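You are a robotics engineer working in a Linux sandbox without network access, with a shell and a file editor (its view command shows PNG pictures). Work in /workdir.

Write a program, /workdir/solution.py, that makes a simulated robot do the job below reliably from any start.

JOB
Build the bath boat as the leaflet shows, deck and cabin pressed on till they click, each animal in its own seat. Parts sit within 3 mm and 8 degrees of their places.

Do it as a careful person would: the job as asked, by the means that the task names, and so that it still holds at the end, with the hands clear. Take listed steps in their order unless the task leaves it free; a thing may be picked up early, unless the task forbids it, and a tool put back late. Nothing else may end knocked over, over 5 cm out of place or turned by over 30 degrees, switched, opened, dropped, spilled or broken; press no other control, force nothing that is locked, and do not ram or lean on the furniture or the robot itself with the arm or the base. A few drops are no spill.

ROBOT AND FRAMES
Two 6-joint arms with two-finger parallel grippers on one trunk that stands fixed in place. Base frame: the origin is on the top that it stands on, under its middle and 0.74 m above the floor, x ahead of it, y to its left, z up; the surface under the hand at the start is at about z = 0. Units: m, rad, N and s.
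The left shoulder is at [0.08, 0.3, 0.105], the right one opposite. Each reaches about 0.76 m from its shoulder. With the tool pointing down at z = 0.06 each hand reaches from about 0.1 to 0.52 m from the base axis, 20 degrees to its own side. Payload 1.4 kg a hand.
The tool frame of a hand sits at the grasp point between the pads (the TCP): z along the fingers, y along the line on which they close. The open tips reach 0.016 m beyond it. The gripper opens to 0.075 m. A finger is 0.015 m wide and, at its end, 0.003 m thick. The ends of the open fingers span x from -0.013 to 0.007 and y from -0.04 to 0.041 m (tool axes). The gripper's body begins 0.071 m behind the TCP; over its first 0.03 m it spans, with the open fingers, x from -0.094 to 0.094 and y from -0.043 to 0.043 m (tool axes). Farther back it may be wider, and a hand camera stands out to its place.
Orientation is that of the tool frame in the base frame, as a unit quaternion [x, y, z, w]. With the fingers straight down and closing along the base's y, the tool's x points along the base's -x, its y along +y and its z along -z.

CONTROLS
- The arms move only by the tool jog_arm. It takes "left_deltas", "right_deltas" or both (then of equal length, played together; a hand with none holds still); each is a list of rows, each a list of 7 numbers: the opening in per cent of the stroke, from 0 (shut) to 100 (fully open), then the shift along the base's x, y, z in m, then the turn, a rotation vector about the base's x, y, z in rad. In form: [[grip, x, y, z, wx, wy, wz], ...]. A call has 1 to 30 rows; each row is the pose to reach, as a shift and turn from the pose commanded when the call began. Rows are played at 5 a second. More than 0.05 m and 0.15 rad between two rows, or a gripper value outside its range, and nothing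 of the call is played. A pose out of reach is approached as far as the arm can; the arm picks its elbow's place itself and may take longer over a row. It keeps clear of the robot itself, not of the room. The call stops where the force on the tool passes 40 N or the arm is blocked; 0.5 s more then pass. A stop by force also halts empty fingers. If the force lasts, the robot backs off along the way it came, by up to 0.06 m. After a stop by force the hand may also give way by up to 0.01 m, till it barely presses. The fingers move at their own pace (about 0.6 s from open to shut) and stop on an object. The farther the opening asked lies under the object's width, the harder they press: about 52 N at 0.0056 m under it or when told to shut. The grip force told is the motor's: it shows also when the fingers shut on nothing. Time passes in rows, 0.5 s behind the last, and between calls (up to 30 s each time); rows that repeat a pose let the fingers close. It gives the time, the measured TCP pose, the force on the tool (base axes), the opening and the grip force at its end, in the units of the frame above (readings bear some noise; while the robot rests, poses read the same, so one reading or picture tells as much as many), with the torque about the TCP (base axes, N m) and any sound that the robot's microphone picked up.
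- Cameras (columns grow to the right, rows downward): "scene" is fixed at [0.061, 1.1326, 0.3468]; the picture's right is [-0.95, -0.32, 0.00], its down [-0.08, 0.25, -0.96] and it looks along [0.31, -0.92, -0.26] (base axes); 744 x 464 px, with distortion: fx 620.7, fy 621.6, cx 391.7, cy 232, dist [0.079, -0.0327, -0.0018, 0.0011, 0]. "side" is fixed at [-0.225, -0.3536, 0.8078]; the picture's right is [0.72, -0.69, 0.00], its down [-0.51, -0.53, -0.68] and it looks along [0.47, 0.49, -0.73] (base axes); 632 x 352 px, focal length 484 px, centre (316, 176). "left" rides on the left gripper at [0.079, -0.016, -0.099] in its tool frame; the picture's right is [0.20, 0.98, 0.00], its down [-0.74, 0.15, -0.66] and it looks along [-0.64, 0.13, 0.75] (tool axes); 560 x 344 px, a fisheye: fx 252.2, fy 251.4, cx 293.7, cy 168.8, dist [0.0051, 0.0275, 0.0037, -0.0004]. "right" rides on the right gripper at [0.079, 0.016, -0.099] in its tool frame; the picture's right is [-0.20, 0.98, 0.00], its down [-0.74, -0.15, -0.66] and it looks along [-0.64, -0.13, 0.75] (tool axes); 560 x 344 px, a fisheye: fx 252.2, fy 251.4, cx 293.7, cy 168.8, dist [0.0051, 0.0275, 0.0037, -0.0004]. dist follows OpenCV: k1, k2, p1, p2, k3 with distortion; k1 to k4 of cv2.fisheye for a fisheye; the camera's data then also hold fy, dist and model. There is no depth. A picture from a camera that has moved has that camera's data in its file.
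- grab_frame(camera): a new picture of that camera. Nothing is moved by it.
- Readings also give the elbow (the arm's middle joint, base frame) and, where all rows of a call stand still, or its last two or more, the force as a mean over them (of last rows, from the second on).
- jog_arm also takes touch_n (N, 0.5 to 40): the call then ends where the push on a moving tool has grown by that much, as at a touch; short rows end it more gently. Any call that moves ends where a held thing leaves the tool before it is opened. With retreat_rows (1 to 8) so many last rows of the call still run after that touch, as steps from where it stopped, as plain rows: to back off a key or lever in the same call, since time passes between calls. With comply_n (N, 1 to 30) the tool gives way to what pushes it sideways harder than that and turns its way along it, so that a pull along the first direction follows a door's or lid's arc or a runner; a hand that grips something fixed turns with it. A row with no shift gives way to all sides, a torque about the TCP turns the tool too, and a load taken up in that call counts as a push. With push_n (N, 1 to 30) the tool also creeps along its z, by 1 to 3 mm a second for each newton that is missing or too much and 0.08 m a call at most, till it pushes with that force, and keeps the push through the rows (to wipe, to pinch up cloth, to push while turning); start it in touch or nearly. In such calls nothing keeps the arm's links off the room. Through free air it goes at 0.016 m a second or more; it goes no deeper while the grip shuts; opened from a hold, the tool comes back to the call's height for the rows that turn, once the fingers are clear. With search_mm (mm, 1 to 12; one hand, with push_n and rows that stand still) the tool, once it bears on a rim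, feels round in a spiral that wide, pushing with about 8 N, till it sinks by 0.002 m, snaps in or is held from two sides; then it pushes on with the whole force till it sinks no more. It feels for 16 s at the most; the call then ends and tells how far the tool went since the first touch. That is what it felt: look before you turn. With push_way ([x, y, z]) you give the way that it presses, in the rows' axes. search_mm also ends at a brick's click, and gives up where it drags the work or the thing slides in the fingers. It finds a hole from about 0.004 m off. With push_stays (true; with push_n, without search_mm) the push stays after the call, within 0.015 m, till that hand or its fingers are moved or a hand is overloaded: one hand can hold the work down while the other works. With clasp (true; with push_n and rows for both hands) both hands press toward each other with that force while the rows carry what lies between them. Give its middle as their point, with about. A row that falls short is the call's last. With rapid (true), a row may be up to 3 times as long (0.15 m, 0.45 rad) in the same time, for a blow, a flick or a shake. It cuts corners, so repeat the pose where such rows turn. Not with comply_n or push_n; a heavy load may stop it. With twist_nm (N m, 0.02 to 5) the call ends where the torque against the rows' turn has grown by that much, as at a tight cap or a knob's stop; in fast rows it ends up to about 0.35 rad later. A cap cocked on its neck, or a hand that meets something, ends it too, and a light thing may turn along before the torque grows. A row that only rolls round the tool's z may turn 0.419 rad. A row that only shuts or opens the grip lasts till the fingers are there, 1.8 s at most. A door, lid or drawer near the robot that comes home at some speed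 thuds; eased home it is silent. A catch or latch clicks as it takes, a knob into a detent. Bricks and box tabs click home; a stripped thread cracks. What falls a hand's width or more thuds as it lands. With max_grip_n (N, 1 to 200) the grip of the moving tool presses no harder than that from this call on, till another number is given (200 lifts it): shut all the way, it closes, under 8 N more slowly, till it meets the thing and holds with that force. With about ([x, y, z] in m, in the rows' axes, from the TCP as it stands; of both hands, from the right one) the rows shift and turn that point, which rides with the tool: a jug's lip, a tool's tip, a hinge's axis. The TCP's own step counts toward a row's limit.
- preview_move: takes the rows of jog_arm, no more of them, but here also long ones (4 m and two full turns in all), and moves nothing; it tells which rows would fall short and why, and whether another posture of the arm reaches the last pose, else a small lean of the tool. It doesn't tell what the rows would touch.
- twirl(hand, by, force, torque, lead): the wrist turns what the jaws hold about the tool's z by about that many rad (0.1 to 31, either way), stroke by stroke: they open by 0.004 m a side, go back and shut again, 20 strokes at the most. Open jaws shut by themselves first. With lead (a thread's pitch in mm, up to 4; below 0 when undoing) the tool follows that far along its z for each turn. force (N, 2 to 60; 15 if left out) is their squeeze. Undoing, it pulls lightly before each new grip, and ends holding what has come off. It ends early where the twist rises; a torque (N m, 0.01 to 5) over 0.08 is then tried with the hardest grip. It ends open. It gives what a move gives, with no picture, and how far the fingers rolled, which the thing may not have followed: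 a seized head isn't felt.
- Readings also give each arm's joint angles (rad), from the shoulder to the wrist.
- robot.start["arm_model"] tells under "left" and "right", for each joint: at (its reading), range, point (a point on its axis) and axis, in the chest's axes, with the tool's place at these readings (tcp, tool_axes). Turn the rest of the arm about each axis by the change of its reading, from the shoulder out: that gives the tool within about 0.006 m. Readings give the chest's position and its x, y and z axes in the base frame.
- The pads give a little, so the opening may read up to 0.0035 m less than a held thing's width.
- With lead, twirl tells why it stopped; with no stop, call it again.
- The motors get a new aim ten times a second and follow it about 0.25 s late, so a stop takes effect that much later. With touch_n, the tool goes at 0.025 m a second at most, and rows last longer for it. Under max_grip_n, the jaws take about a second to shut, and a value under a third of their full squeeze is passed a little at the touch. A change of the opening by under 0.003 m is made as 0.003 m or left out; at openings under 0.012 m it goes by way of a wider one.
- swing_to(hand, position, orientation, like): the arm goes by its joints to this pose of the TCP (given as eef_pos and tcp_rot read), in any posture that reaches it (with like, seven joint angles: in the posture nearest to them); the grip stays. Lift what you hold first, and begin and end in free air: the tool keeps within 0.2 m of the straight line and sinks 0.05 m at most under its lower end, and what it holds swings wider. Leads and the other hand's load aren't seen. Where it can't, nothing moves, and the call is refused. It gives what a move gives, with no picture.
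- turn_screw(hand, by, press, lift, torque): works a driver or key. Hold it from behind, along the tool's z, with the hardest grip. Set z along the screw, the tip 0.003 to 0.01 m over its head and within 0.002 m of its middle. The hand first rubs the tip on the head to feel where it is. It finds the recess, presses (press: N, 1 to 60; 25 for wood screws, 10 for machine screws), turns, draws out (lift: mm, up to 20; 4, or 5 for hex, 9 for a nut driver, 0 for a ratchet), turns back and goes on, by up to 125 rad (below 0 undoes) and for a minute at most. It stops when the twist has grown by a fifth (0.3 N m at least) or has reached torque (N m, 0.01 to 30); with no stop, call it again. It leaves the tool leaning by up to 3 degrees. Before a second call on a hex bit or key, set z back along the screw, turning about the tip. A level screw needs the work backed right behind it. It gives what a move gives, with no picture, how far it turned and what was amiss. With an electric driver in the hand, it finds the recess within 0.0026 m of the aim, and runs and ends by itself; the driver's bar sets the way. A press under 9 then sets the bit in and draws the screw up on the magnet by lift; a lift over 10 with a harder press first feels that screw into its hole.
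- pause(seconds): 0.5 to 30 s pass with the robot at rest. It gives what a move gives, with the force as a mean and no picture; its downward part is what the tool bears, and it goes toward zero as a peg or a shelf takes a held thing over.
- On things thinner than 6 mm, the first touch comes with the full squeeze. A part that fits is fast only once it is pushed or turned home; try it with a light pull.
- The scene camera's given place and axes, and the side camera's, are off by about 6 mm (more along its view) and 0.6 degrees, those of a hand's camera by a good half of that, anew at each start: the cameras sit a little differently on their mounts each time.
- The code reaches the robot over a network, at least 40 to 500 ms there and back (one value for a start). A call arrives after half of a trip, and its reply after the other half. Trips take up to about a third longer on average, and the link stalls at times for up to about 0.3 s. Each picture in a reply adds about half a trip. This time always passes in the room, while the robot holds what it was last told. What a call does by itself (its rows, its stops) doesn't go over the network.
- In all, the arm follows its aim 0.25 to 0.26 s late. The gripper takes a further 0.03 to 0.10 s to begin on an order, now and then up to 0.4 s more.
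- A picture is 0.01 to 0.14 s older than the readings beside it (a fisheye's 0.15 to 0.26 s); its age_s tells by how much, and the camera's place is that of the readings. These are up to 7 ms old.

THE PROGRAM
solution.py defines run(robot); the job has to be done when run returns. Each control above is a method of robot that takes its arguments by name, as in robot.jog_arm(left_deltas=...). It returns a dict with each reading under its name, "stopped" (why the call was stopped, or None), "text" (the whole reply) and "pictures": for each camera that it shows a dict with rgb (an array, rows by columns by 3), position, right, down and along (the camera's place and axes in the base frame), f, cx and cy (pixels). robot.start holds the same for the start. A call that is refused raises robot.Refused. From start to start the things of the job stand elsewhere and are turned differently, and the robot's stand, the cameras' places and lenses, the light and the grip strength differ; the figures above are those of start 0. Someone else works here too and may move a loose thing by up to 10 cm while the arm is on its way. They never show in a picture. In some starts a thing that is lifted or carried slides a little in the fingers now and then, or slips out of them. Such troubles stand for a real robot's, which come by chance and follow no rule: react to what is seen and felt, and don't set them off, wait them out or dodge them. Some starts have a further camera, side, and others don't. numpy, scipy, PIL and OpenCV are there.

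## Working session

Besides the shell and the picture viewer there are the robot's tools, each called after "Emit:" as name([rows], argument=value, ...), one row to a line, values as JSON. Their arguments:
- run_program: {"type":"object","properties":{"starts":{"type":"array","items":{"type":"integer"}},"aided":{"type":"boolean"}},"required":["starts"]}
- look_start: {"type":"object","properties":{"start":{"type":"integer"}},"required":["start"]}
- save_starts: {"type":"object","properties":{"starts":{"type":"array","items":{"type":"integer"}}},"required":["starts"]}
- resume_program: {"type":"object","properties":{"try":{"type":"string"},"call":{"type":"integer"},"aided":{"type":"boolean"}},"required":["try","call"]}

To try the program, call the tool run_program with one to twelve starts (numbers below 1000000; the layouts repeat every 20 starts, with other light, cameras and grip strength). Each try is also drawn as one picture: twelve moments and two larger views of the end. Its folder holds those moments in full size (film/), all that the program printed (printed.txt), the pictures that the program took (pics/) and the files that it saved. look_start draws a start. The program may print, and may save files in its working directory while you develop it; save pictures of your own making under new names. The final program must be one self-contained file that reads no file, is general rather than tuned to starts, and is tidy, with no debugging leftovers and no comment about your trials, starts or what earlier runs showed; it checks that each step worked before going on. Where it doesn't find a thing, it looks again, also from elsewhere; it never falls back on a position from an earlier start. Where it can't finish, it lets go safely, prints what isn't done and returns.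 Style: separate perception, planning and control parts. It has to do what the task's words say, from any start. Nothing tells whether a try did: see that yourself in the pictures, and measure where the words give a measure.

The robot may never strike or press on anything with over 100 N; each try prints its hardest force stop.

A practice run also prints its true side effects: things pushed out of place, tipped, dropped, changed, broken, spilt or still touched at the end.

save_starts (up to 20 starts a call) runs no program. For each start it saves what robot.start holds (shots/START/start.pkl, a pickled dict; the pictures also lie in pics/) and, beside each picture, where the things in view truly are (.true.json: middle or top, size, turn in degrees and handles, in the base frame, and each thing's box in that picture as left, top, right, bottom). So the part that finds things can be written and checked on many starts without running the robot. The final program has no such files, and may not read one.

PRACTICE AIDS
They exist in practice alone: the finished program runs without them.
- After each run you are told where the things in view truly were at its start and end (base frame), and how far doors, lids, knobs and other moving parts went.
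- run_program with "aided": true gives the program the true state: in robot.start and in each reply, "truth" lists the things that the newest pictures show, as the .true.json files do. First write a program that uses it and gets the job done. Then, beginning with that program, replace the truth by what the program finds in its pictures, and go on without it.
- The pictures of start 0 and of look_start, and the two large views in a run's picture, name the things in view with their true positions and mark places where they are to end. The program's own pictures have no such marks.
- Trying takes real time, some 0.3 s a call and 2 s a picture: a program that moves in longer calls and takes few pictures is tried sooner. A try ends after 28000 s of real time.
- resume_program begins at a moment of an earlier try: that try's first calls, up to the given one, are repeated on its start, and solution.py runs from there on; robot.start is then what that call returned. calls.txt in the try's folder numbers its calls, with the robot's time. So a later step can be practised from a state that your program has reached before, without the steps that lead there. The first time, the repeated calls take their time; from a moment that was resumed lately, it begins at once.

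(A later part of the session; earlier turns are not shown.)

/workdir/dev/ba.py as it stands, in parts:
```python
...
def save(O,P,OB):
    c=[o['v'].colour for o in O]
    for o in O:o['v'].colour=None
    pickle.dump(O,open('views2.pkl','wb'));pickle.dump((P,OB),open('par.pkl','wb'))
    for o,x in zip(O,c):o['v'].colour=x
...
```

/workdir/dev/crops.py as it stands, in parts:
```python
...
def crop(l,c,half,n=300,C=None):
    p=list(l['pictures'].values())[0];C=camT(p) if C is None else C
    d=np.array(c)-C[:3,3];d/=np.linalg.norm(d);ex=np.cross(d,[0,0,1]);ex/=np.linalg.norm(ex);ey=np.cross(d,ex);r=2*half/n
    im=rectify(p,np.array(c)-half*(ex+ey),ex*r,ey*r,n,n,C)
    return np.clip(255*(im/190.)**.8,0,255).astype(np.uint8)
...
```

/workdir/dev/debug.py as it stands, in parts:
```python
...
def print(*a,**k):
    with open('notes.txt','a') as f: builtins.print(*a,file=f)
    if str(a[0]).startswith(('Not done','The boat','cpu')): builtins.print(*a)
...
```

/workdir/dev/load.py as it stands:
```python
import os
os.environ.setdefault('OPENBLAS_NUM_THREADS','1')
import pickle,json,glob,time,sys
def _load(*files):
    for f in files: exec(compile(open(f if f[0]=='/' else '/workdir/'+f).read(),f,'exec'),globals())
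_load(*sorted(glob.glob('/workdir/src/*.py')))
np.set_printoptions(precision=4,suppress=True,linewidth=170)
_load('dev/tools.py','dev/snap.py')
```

View /workdir/dev/m329.png

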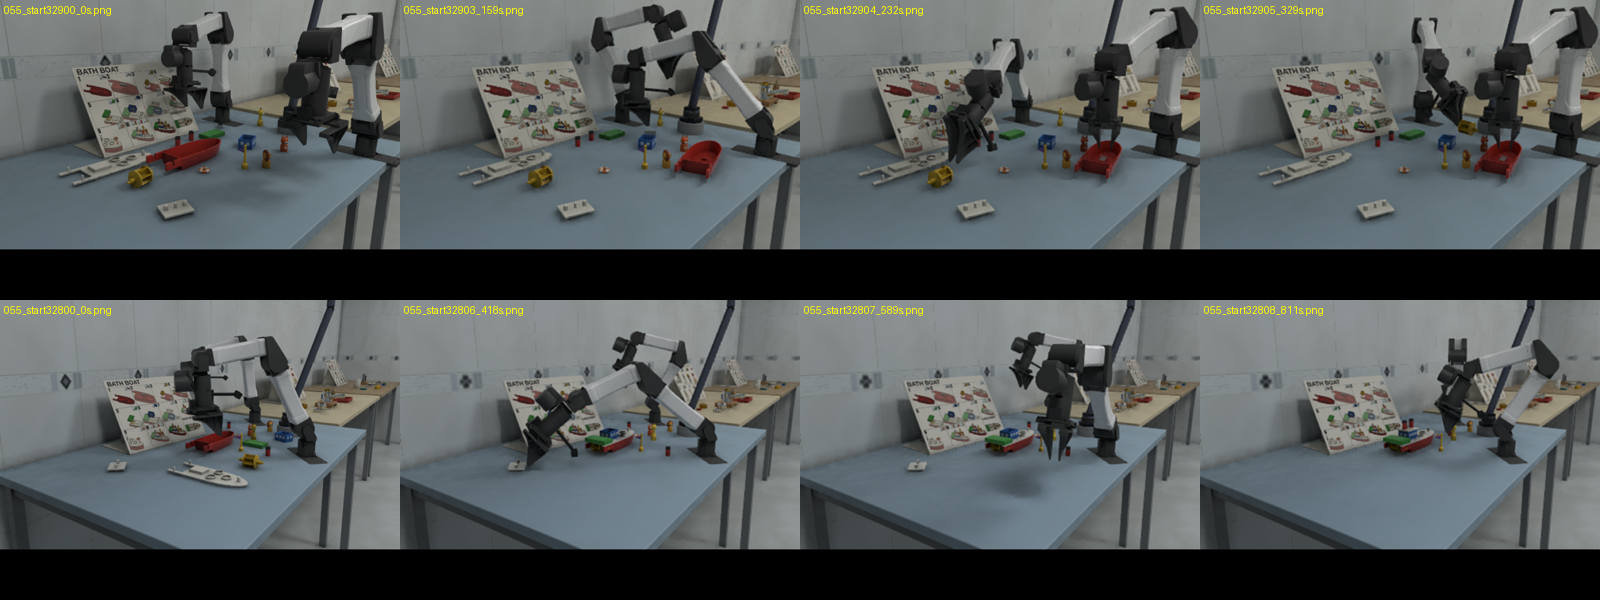

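Emit:
run_program(starts=[330,331,332,333,334])

```text
start 330: the program ran to its end; ended at 2126 s after 658 calls; force stops 0; side effects: none; picture: runs/056_start330/film.png
truly, at the start (base frame, m): boat hull middle [0.293, -0.279, 0.02], turned -3.0 degrees; ballast weight middle [0.31, -0.722, 0.008], turned -179.0 degrees; paddle wheel middle [0.359, -0.16, 0.022], turned 138.0 degrees; wheel hood middle [0.499, -0.576, 0.008], turned 101.0 degrees; cabin roof middle [0.245, 0.178, 0.012], turned -173.0 degrees; boat funnel middle [0.224, -0.509, 0.017], turned 41.0 degrees; boat funnel middle [0.352, -0.578, 0.017], turned -11.0 degrees; flag mast middle [0.474, -0.646, 0.034], turned -174.0 degrees; toy lifebuoy middle [0.389, -0.375, 0.005], turned 121.0 degrees; toy lion middle [0.239, -0.64, 0.026], turned -33.0 degrees; toy giraffe middle [0.375, -0.688, 0.035], turned 125.0 degrees; toy fox middle [0.234, -0.461, 0.027], turned -38.0 degrees; boat deck middle [0.369, 0.042, 0.013], turned -9.0 degrees; boat cabin middle [0.395, -0.515, 0.017], turned -100.0 degrees
truly, at the end (base frame, m): boat hull middle [0.218, -0.051, 0.023], turned -77.0 degrees; ballast weight middle [0.221, -0.061, 0.015], turned 102.0 degrees; paddle wheel middle [0.114, 0.119, 0.022], turned -90.0 degrees; wheel hood middle [0.499, -0.576, 0.008], turned 101.0 degrees; cabin roof middle [0.245, 0.178, 0.012], turned -173.0 degrees; boat funnel middle [0.224, -0.509, 0.017], turned 41.0 degrees; boat funnel middle [0.352, -0.578, 0.017], turned -11.0 degrees; flag mast middle [0.474, -0.646, 0.034], turned -174.0 degrees; toy lifebuoy middle [0.389, -0.375, 0.005], turned 121.0 degrees; toy lion middle [0.239, -0.64, 0.026], turned -33.0 degrees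; toy giraffe middle [0.375, -0.688, 0.035], turned 125.0 degrees; toy fox middle [0.234, -0.461, 0.027], turned -38.0 degrees; boat deck middle [0.369, 0.04, 0.017], turned -10.0 degrees; boat cabin middle [0.395, -0.515, 0.017], turned -100.0 degrees
At the ballast: the hull isn't seen where it was.
At the ballast: the hull isn't seen where it was.
At the ballast: the hull isn't seen where it was.
At the ballast: the ballast has slipped out.
At the ballast: the ballast has slipped out.
At the ballast: the ballast doesn't sit right.
At the wheel: the wheel doesn't sit right.
At the wheel: the hull isn't seen where it was.
At the wheel: the hull isn't to be seen.
At the wheel: the hull isn't to be seen.
At the wheel: the hull isn't to be seen.
At the wheel: the hull isn't to be seen.
Not done: wheel, deck, hood, cabin, roof, aft funnel, fore funnel, mast, lifebuoy, lion, giraffe, fox

start 331: the program ran to its end; ended at 1068 s after 550 calls; force stops 0; side effects: none; picture: runs/056_start331/film.png
truly, at the start (base frame, m): boat hull middle [0.358, 0.367, 0.02], turned -47.0 degrees; ballast weight middle [0.174, -0.111, 0.008], turned -130.0 degrees; paddle wheel middle [0.639, 0.414, 0.022], turned 57.0 degrees; wheel hood middle [0.153, -0.225, 0.008], turned -142.0 degrees; cabin roof middle [0.514, 0.485, 0.012], turned -46.0 degrees; boat funnel middle [0.371, -0.174, 0.017], turned -35.0 degrees; boat funnel middle [0.379, 0.171, 0.017], turned 106.0 degrees; flag mast middle [0.442, -0.281, 0.034], turned 117.0 degrees; toy lifebuoy middle [0.222, 0.274, 0.005], turned 116.0 degrees; toy lion middle [0.228, -0.07, 0.026], turned 39.0 degrees; toy giraffe middle [0.025, -0.172, 0.035], turned 131.0 degrees; toy fox middle [0.316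, -0.113, 0.027], turned -162.0 degrees; boat deck middle [0.534, 0.164, 0.013], turned -139.0 degrees; boat cabin middle [0.323, 0.114, 0.017], turned 170.0 degrees; boat leaflet middle [0.605, -0.027, 0.133], turned -135.0 degrees
truly, at the end (base frame, m): boat hull middle [0.393, 0.367, 0.02], turned -15.0 degrees; ballast weight middle [0.403, 0.365, 0.012], turned -15.0 degrees; paddle wheel middle [0.29, 0.395, 0.03], turned -15.0 degrees; wheel hood middle [0.29, 0.395, 0.053], turned 165.0 degrees; cabin roof middle [0.356, 0.377, 0.085], turned -16.0 degrees; boat funnel middle [0.335, 0.383, 0.102], turned -5.0 degrees; boat funnel middle [0.377, 0.372, 0.102], turned 140.0 degrees; flag mast middle [0.349, 0.379, 0.119], turned -16.0 degrees; toy lifebuoy middle [0.497, 0.339, 0.05], turned 89.0 degrees; toy lion middle [0.455, 0.35, 0.071], turned -12.0 degrees; toy giraffe middle [0.422, 0.382, 0.08], turned -15.0 degrees; toy fox middle [0.412, 0.34, 0.072], turned -15.0 degrees; boat deck middle [0.393, 0.367, 0.048], turned -15.0 degrees; boat cabin middle [0.356, 0.377, 0.062], turned 165.0 degrees
At the hood: the hood isn't seen where it was.
At the hood: the left arm finds no way.
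At the mast: the mast lies otherwise than planned for.
At the giraffe: the right arm fell short.
The boat is built.

start 332: the program ran to its end; ended at 1087 s after 538 calls; force stops 0; side effects: none; picture: runs/056_start332/film.png
truly, at the start (base frame, m): boat hull middle [0.436, 0.134, 0.02], turned -139.0 degrees; ballast weight middle [0.268, 0.007, 0.008], turned -16.0 degrees; paddle wheel middle [0.445, 0.423, 0.022], turned -164.0 degrees; wheel hood middle [0.268, -0.169, 0.008], turned -57.0 degrees; cabin roof middle [0.589, 0.525, 0.012], turned 151.0 degrees; boat funnel middle [0.196, 0.082, 0.017], turned -178.0 degrees; boat funnel middle [0.307, 0.121, 0.017], turned 164.0 degrees; flag mast middle [0.269, 0.234, 0.034], turned -125.0 degrees; toy lifebuoy middle [0.4, 0.294, 0.005], turned 132.0 degrees; toy lion middle [0.326, -0.314, 0.026], turned -170.0 degrees; toy giraffe middle [0.344, 0.25, 0.035], turned 27.0 degrees; toy fox middle [0.104, 0.18, 0.027], turned -81.0 degrees; boat deck middle [0.616, 0.15, 0.013], turned -135.0 degrees; boat cabin middle [0.417, -0.054, 0.017], turned -17.0 degrees; boat leaflet middle [0.57, -0.163, 0.133], turned -136.0 degrees
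truly, at the end (base frame, m): boat hull middle [0.437, 0.135, 0.02], turned -139.0 degrees; ballast weight middle [0.429, 0.127, 0.012], turned 41.0 degrees; paddle wheel middle [0.517, 0.205, 0.03], turned -139.0 degrees; wheel hood middle [0.517, 0.205, 0.053], turned 41.0 degrees; cabin roof middle [0.466, 0.159, 0.085], turned 41.0 degrees; boat funnel middle [0.449, 0.145, 0.102], turned -131.0 degrees; boat funnel middle [0.482, 0.174, 0.102], turned -106.0 degrees; flag mast middle [0.472, 0.164, 0.119], turned -142.0 degrees; toy lifebuoy middle [0.356, 0.064, 0.05], turned 116.0 degrees; toy lion middle [0.389, 0.093, 0.071], turned -138.0 degrees; toy giraffe middle [0.433, 0.102, 0.08], turned -139.0 degrees; toy fox middle [0.404, 0.134, 0.072], turned -139.0 degrees; boat deck middle [0.437, 0.135, 0.048], turned -139.0 degrees; boat cabin middle [0.466, 0.16, 0.062], turned 41.0 degrees; boat leaflet middle [0.57, -0.163, 0.133], turned -136.0 degrees
At the aft funnel: the aft funnel isn't seen where it was.
At the giraffe: the giraffe doesn't sit right.
The boat is built.

start 333: the program ran to its end; ended at 1015 s after 514 calls; force stops 0; side effects: none; picture: runs/056_start333/film.png
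truly, at the start (base frame, m): boat hull middle [0.366, 0.29, 0.02], turned -90.0 degrees; ballast weight middle [0.283, 0.324, 0.008], turned -125.0 degrees; paddle wheel middle [0.316, 0.517, 0.022], turned -106.0 degrees; wheel hood middle [0.276, -0.201, 0.008], turned -27.0 degrees; cabin roof middle [0.292, 0.636, 0.012], turned 140.0 degrees; boat funnel middle [0.447, 0.079, 0.017], turned -169.0 degrees; boat funnel middle [0.428, 0.124, 0.017], turned 81.0 degrees; flag mast middle [0.464, 0.195, 0.034], turned -58.0 degrees; toy lifebuoy middle [0.22, 0.401, 0.005], turned -35.0 degrees; toy lion middle [0.498, -0.014, 0.026], turned 169.0 degrees; toy giraffe middle [0.202, 0.058, 0.035], turned 45.0 degrees; toy fox middle [0.302, 0.124, 0.027], turned 39.0 degrees; boat deck middle [0.477, 0.473, 0.013], turned -89.0 degrees; boat cabin middle [0.331, 0.052, 0.017], turned 99.0 degrees; boat leaflet middle [0.664, 0.271, 0.133], turned -88.0 degrees
truly, at the end (base frame, m): boat hull middle [0.35, 0.257, 0.02], turned 32.0 degrees; ballast weight middle [0.359, 0.262, 0.012], turned -148.0 degrees; paddle wheel middle [0.26, 0.2, 0.03], turned -148.0 degrees; wheel hood middle [0.259, 0.2, 0.053], turned 32.0 degrees; cabin roof middle [0.317, 0.236, 0.085], turned 32.0 degrees; boat funnel middle [0.336, 0.248, 0.102], turned -135.0 degrees; boat funnel middle [0.299, 0.225, 0.102], turned 97.0 degrees; flag mast middle [0.31, 0.232, 0.119], turned 32.0 degrees; toy lifebuoy middle [0.44, 0.313, 0.05], turned -43.0 degrees; toy lion middle [0.404, 0.29, 0.071], turned 30.0 degrees; toy giraffe middle [0.359, 0.287, 0.08], turned 33.0 degrees; toy fox middle [0.383, 0.251, 0.072], turned 29.0 degrees; boat deck middle [0.35, 0.257, 0.048], turned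 32.0 degrees; boat cabin middle [0.318, 0.236, 0.062], turned -148.0 degrees
The boat is built.

start 334: the program ran to its end; ended at 995 s after 484 calls; force stops 0; side effects: none; picture: runs/056_start334/film.png
truly, at the start (base frame, m): boat hull middle [0.324, 0.267, 0.02], turned -81.0 degrees; ballast weight middle [0.447, 0.206, 0.008], turned 38.0 degrees; paddle wheel middle [0.276, 0.71, 0.022], turned -63.0 degrees; wheel hood middle [0.314, -0.056, 0.008], turned -119.0 degrees; cabin roof middle [0.168, 0.532, 0.012], turned 4.0 degrees; boat funnel middle [0.215, 0.174, 0.017], turned 62.0 degrees; boat funnel middle [0.604, 0.014, 0.017], turned -3.0 degrees; flag mast middle [0.207, -0.122, 0.034], turned 22.0 degrees; toy lifebuoy middle [0.284, 0.078, 0.005], turned -27.0 degrees; toy lion middle [0.434, 0.314, 0.026], turned -104.0 degrees; toy giraffe middle [0.46, 0.033, 0.035], turned -162.0 degrees; toy fox middle [0.406, 0.074, 0.027], turned -26.0 degrees; boat deck middle [0.372, 0.535, 0.013], turned -24.0 degrees; boat cabin middle [0.496, -0.1, 0.017], turned -77.0 degrees; boat leaflet middle [0.654, 0.26, 0.133], turned -94.0 degrees
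truly, at the end (base frame, m): boat hull middle [0.318, 0.333, 0.02], turned -105.0 degrees; ballast weight middle [0.315, 0.323, 0.012], turned 75.0 degrees; paddle wheel middle [0.345, 0.437, 0.03], turned -105.0 degrees; wheel hood middle [0.345, 0.437, 0.053], turned -105.0 degrees; cabin roof middle [0.327, 0.37, 0.085], turned 75.0 degrees; boat funnel middle [0.322, 0.349, 0.102], turned 107.0 degrees; boat funnel middle [0.333, 0.392, 0.102], turned 30.0 degrees; flag mast middle [0.33, 0.378, 0.119], turned -103.0 degrees; toy lifebuoy middle [0.29, 0.23, 0.05], turned 0.0 degrees; toy lion middle [0.302, 0.271, 0.071], turned -105.0 degrees; toy giraffe middle [0.333, 0.304, 0.08], turned -105.0 degrees; toy fox middle [0.291, 0.315, 0.072], turned -106.0 degrees; boat deck middle [0.318, 0.333, 0.048], turned -105.0 degrees; boat cabin middle [0.328, 0.37, 0.062], turned 75.0 degrees
At the ballast: the ballast isn't seen where it was.
The boat is built.
```

View /workdir/runs/056_start330/film.png

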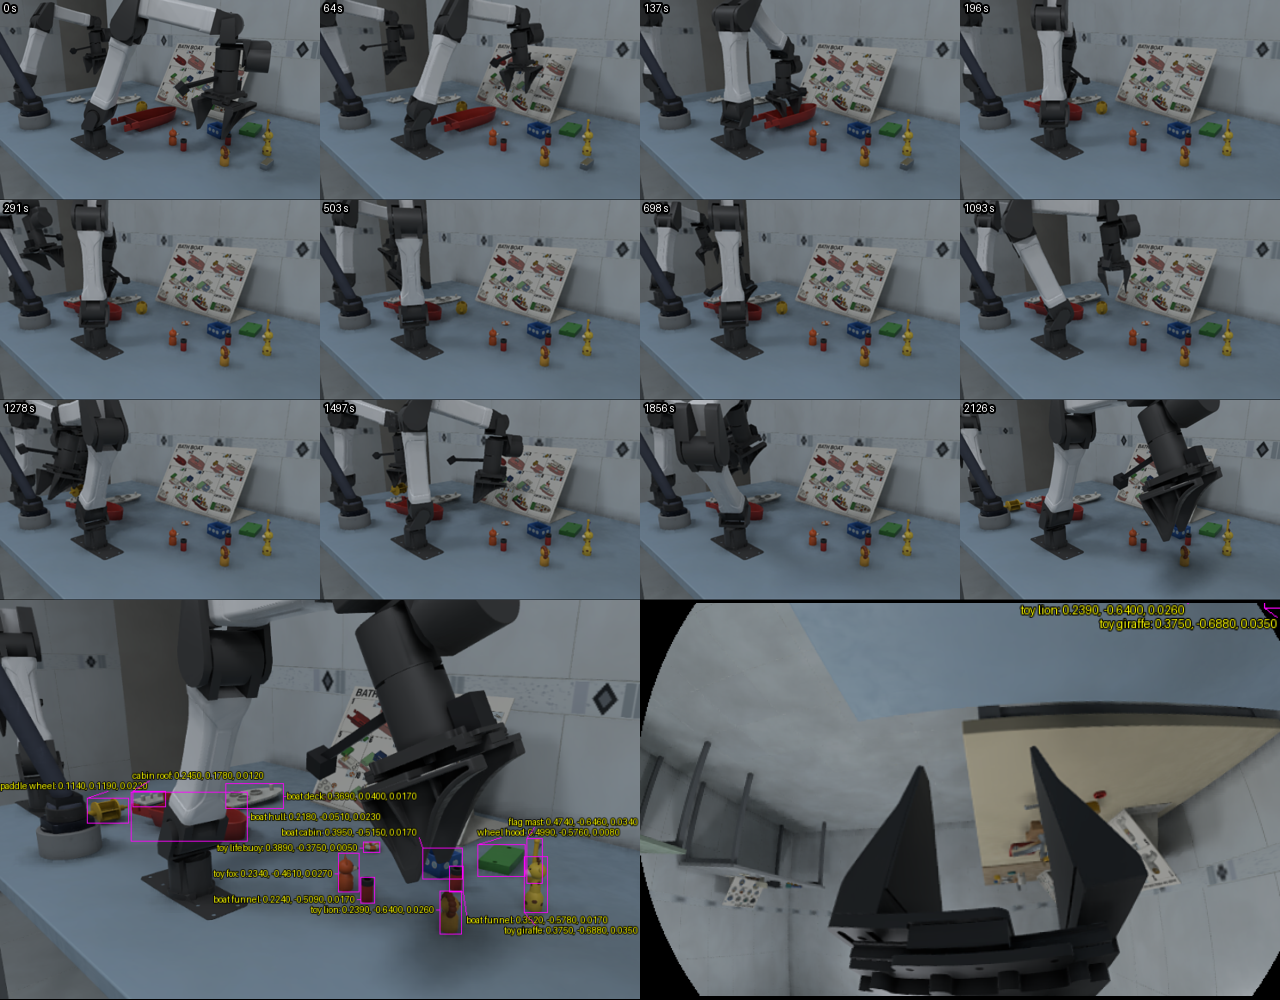

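```bash
cd /workdir; cat dev/replay.py; cat > dev/mont.py <<'E'
# mont.py RUN FROM TO [STEP] [COLS] [W]: a sheet of a run's pictures
from PIL import Image, ImageDraw
import glob,os,sys
run,a,b=sys.argv[1],int(sys.argv[2]),int(sys.argv[3]);step,cols,W=[int(v) for v in (sys.argv[4:]+['1','4','400'][len(sys.argv)-4:])]
num=lambda f:int(os.path.basename(f).split('_')[0])
fs=sorted((f for f in glob.glob(glob.glob('/workdir/runs/%s*'%run)[0]+'/pics/*.png') if a<=num(f)<=b),key=num)[::step]
H=W*344//560;im=Image.new('RGB',(W*cols,H*((len(fs)+cols-1)//cols)))
for i,f in enumerate(fs):
    p=Image.open(f).convert('RGB').resize((W,H));ImageDraw.Draw(p).text((4,4),os.path.basename(f),fill=(255,255,0));im.paste(p,(W*(i%cols),H*(i//cols)))
im.save('/workdir/dev/m.png');print(len(fs),im.size)
E
ls runs/056_start330/pics | grep png | sort -n | cut -d. -f1 | sed 's/_left/l/;s/_right/r/' | tr '\n' ' '
```

```text
# replay.py RUN START [noside]: feeds the logged replies to the current sources; prints memory
from load import *
import load,resource
from PIL import Image
load.note=lambda *a:0
r=sys.argv[1];log=pickle.load(open(run_dir(r)+'/log.pkl','rb'))
class Done(BaseException): pass
class R:
    Refused=type('Refused',(Exception,),{})
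    start=pickle.load(open('/workdir/shots/%s/start.pkl'%sys.argv[2],'rb'));n=0;peak=0
    def call(s,name,**kw):
        if s.n>=len(log): raise Done
        n,nm,k,rep=log[s.n];s.n+=1
        if nm!=name or list(k)!=list(kw): print('diverged',n);raise Done
        rep=dict(rep)
        if name=='grab_frame':
            w,cam,pic,truth=snap(r,n);rep['pictures']={cam:pic}
        if rss()[0]>s.peak+15 or n%100==0: s.peak=rss()[0];print(n,name,rss(),flush=True)
        return rep
    def jog_arm(s,**kw): return s.call('jog_arm',**kw)
    def grab_frame(s,**kw): return s.call('grab_frame',**kw)
if 'noside' in sys.argv: R.start['pictures'].pop('side',None)
b=Builder(R())
try: b.build()
except Done: pass
print('end',rss())
import gc,collections
gc.collect();print('after gc',rss(),collections.Counter(type(o).__name__ for o in gc.get_objects() if type(o).__name__ in('View','Mesh','Backdrop','Fit','Look','Room','Station')))
000l 000r 000_scene 000_side 003r 006r 009l 012l 015r 021l 024l 026r 030r 033r 040r 043r 045r 049r 051r 060r 065r 067r 070r 072r 075r 079r 082r 089l 092l 096l 100l 102l 105l 108l 111l 114l 116l 118r 120r 123r 127l 130l 132l 136l 140r 142r 145r 151l 154l 158l 160l 164l 167l 169l 175r 183r 187r 189r 191r 194r 200r 203r 207r 209r 211r 214r 221r 223r 226r 228r 230r 234r 236r 238r 240r 242r 244r 246r 249r 255r 257r 259r 261r 266r 268r 271r 273r 275r 278l 280r 282l 285l 288l 291l 293l 296l 299r 301r 303l 305r 307l 309l 312l 314r 319l 321l 323l 326l 328l 330l 332l 335l 337l 339l 342l 344l 346l 348l 350l 353l 357r 358l 361l 363l 365l 367l 370l 372l 374l 376l 379l 385l 392r 394r 396r 399r 402r 404r 407r 409r 411r 413r 417r 422r 424r 426r 429r 438l 440l 443l 446l 448l 454r 456r 461r 464r 467r 470r 472r 474r 477r 479r 483r 485r 489r 491r 496r 500r 504r 506r 508r 511r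 513r 516r 519r 522r 528r 531r 534r 536r 538r 541r 544r 547r 551r 555r 558r 560r 562r 564r 567r 570r 572r 575r 579r 581r 584r 589r 591r 593r 597r 599r 601r 603r 606r 609r 611r 613r 615r 617r 619r 621r 623r 629r 631r 633r 637r 639r 642r 644r 647r 649r 652r 655r 658r 660r 662r 665r 667r 669r 672r 674r 678r 681r 684r 687r 689r 691r 693r 697r 701r 708l 715l 
```

```bash
cd /workdir; python3 dev/mont.py 056_start330 33 145 1 6 280
```

```text
34 (1680, 1032)
```

View /workdir/dev/m.png

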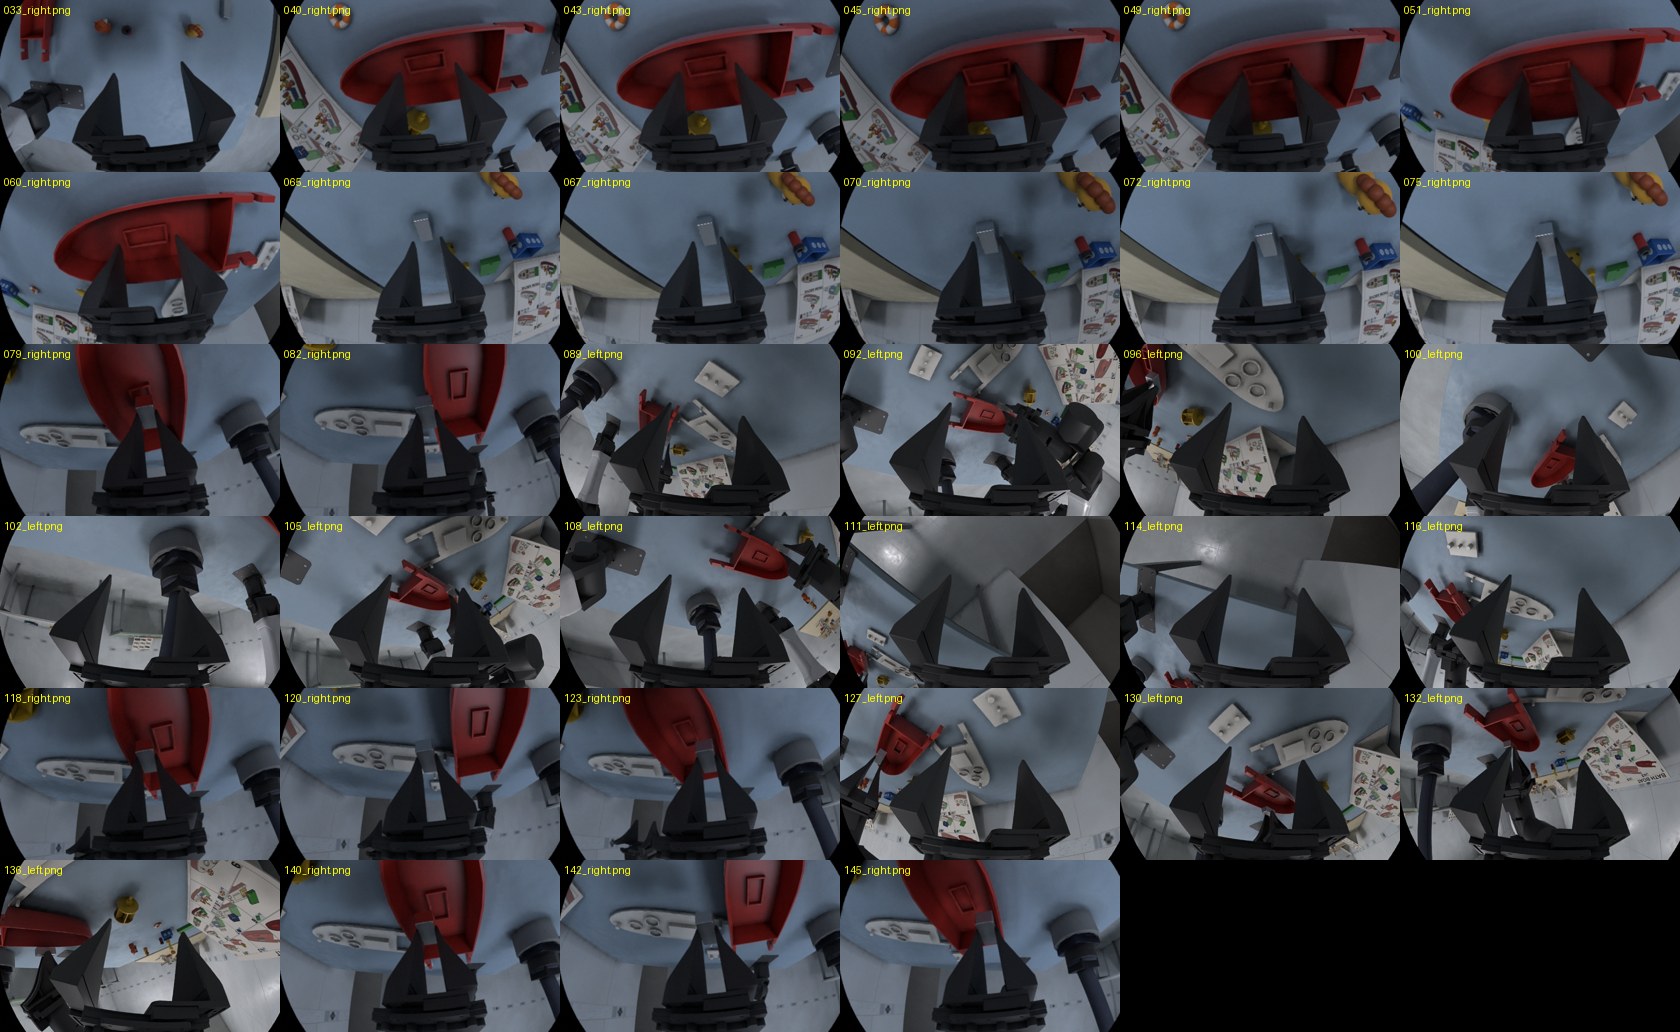

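```bash
cd /workdir; python3 - <<'E'
from PIL import Image
d='runs/056_start330/pics/'
B=[('089_left',(130,40,370,220)),('092_left',(200,0,440,180)),('105_left',(170,0,410,180)),('127_left',(40,0,280,180)),('130_left',(170,40,410,220)),('082_right',(180,40,420,220))]
im=Image.new('RGB',(3*540,2*405))
for i,(n,b) in enumerate(B): im.paste(Image.open(d+n+'.png').convert('RGB').crop(b).resize((540,405),Image.LANCZOS),(540*(i%3),405*(i//3)))
im.save('dev/m.png')
E
```

```text
(no output)
```

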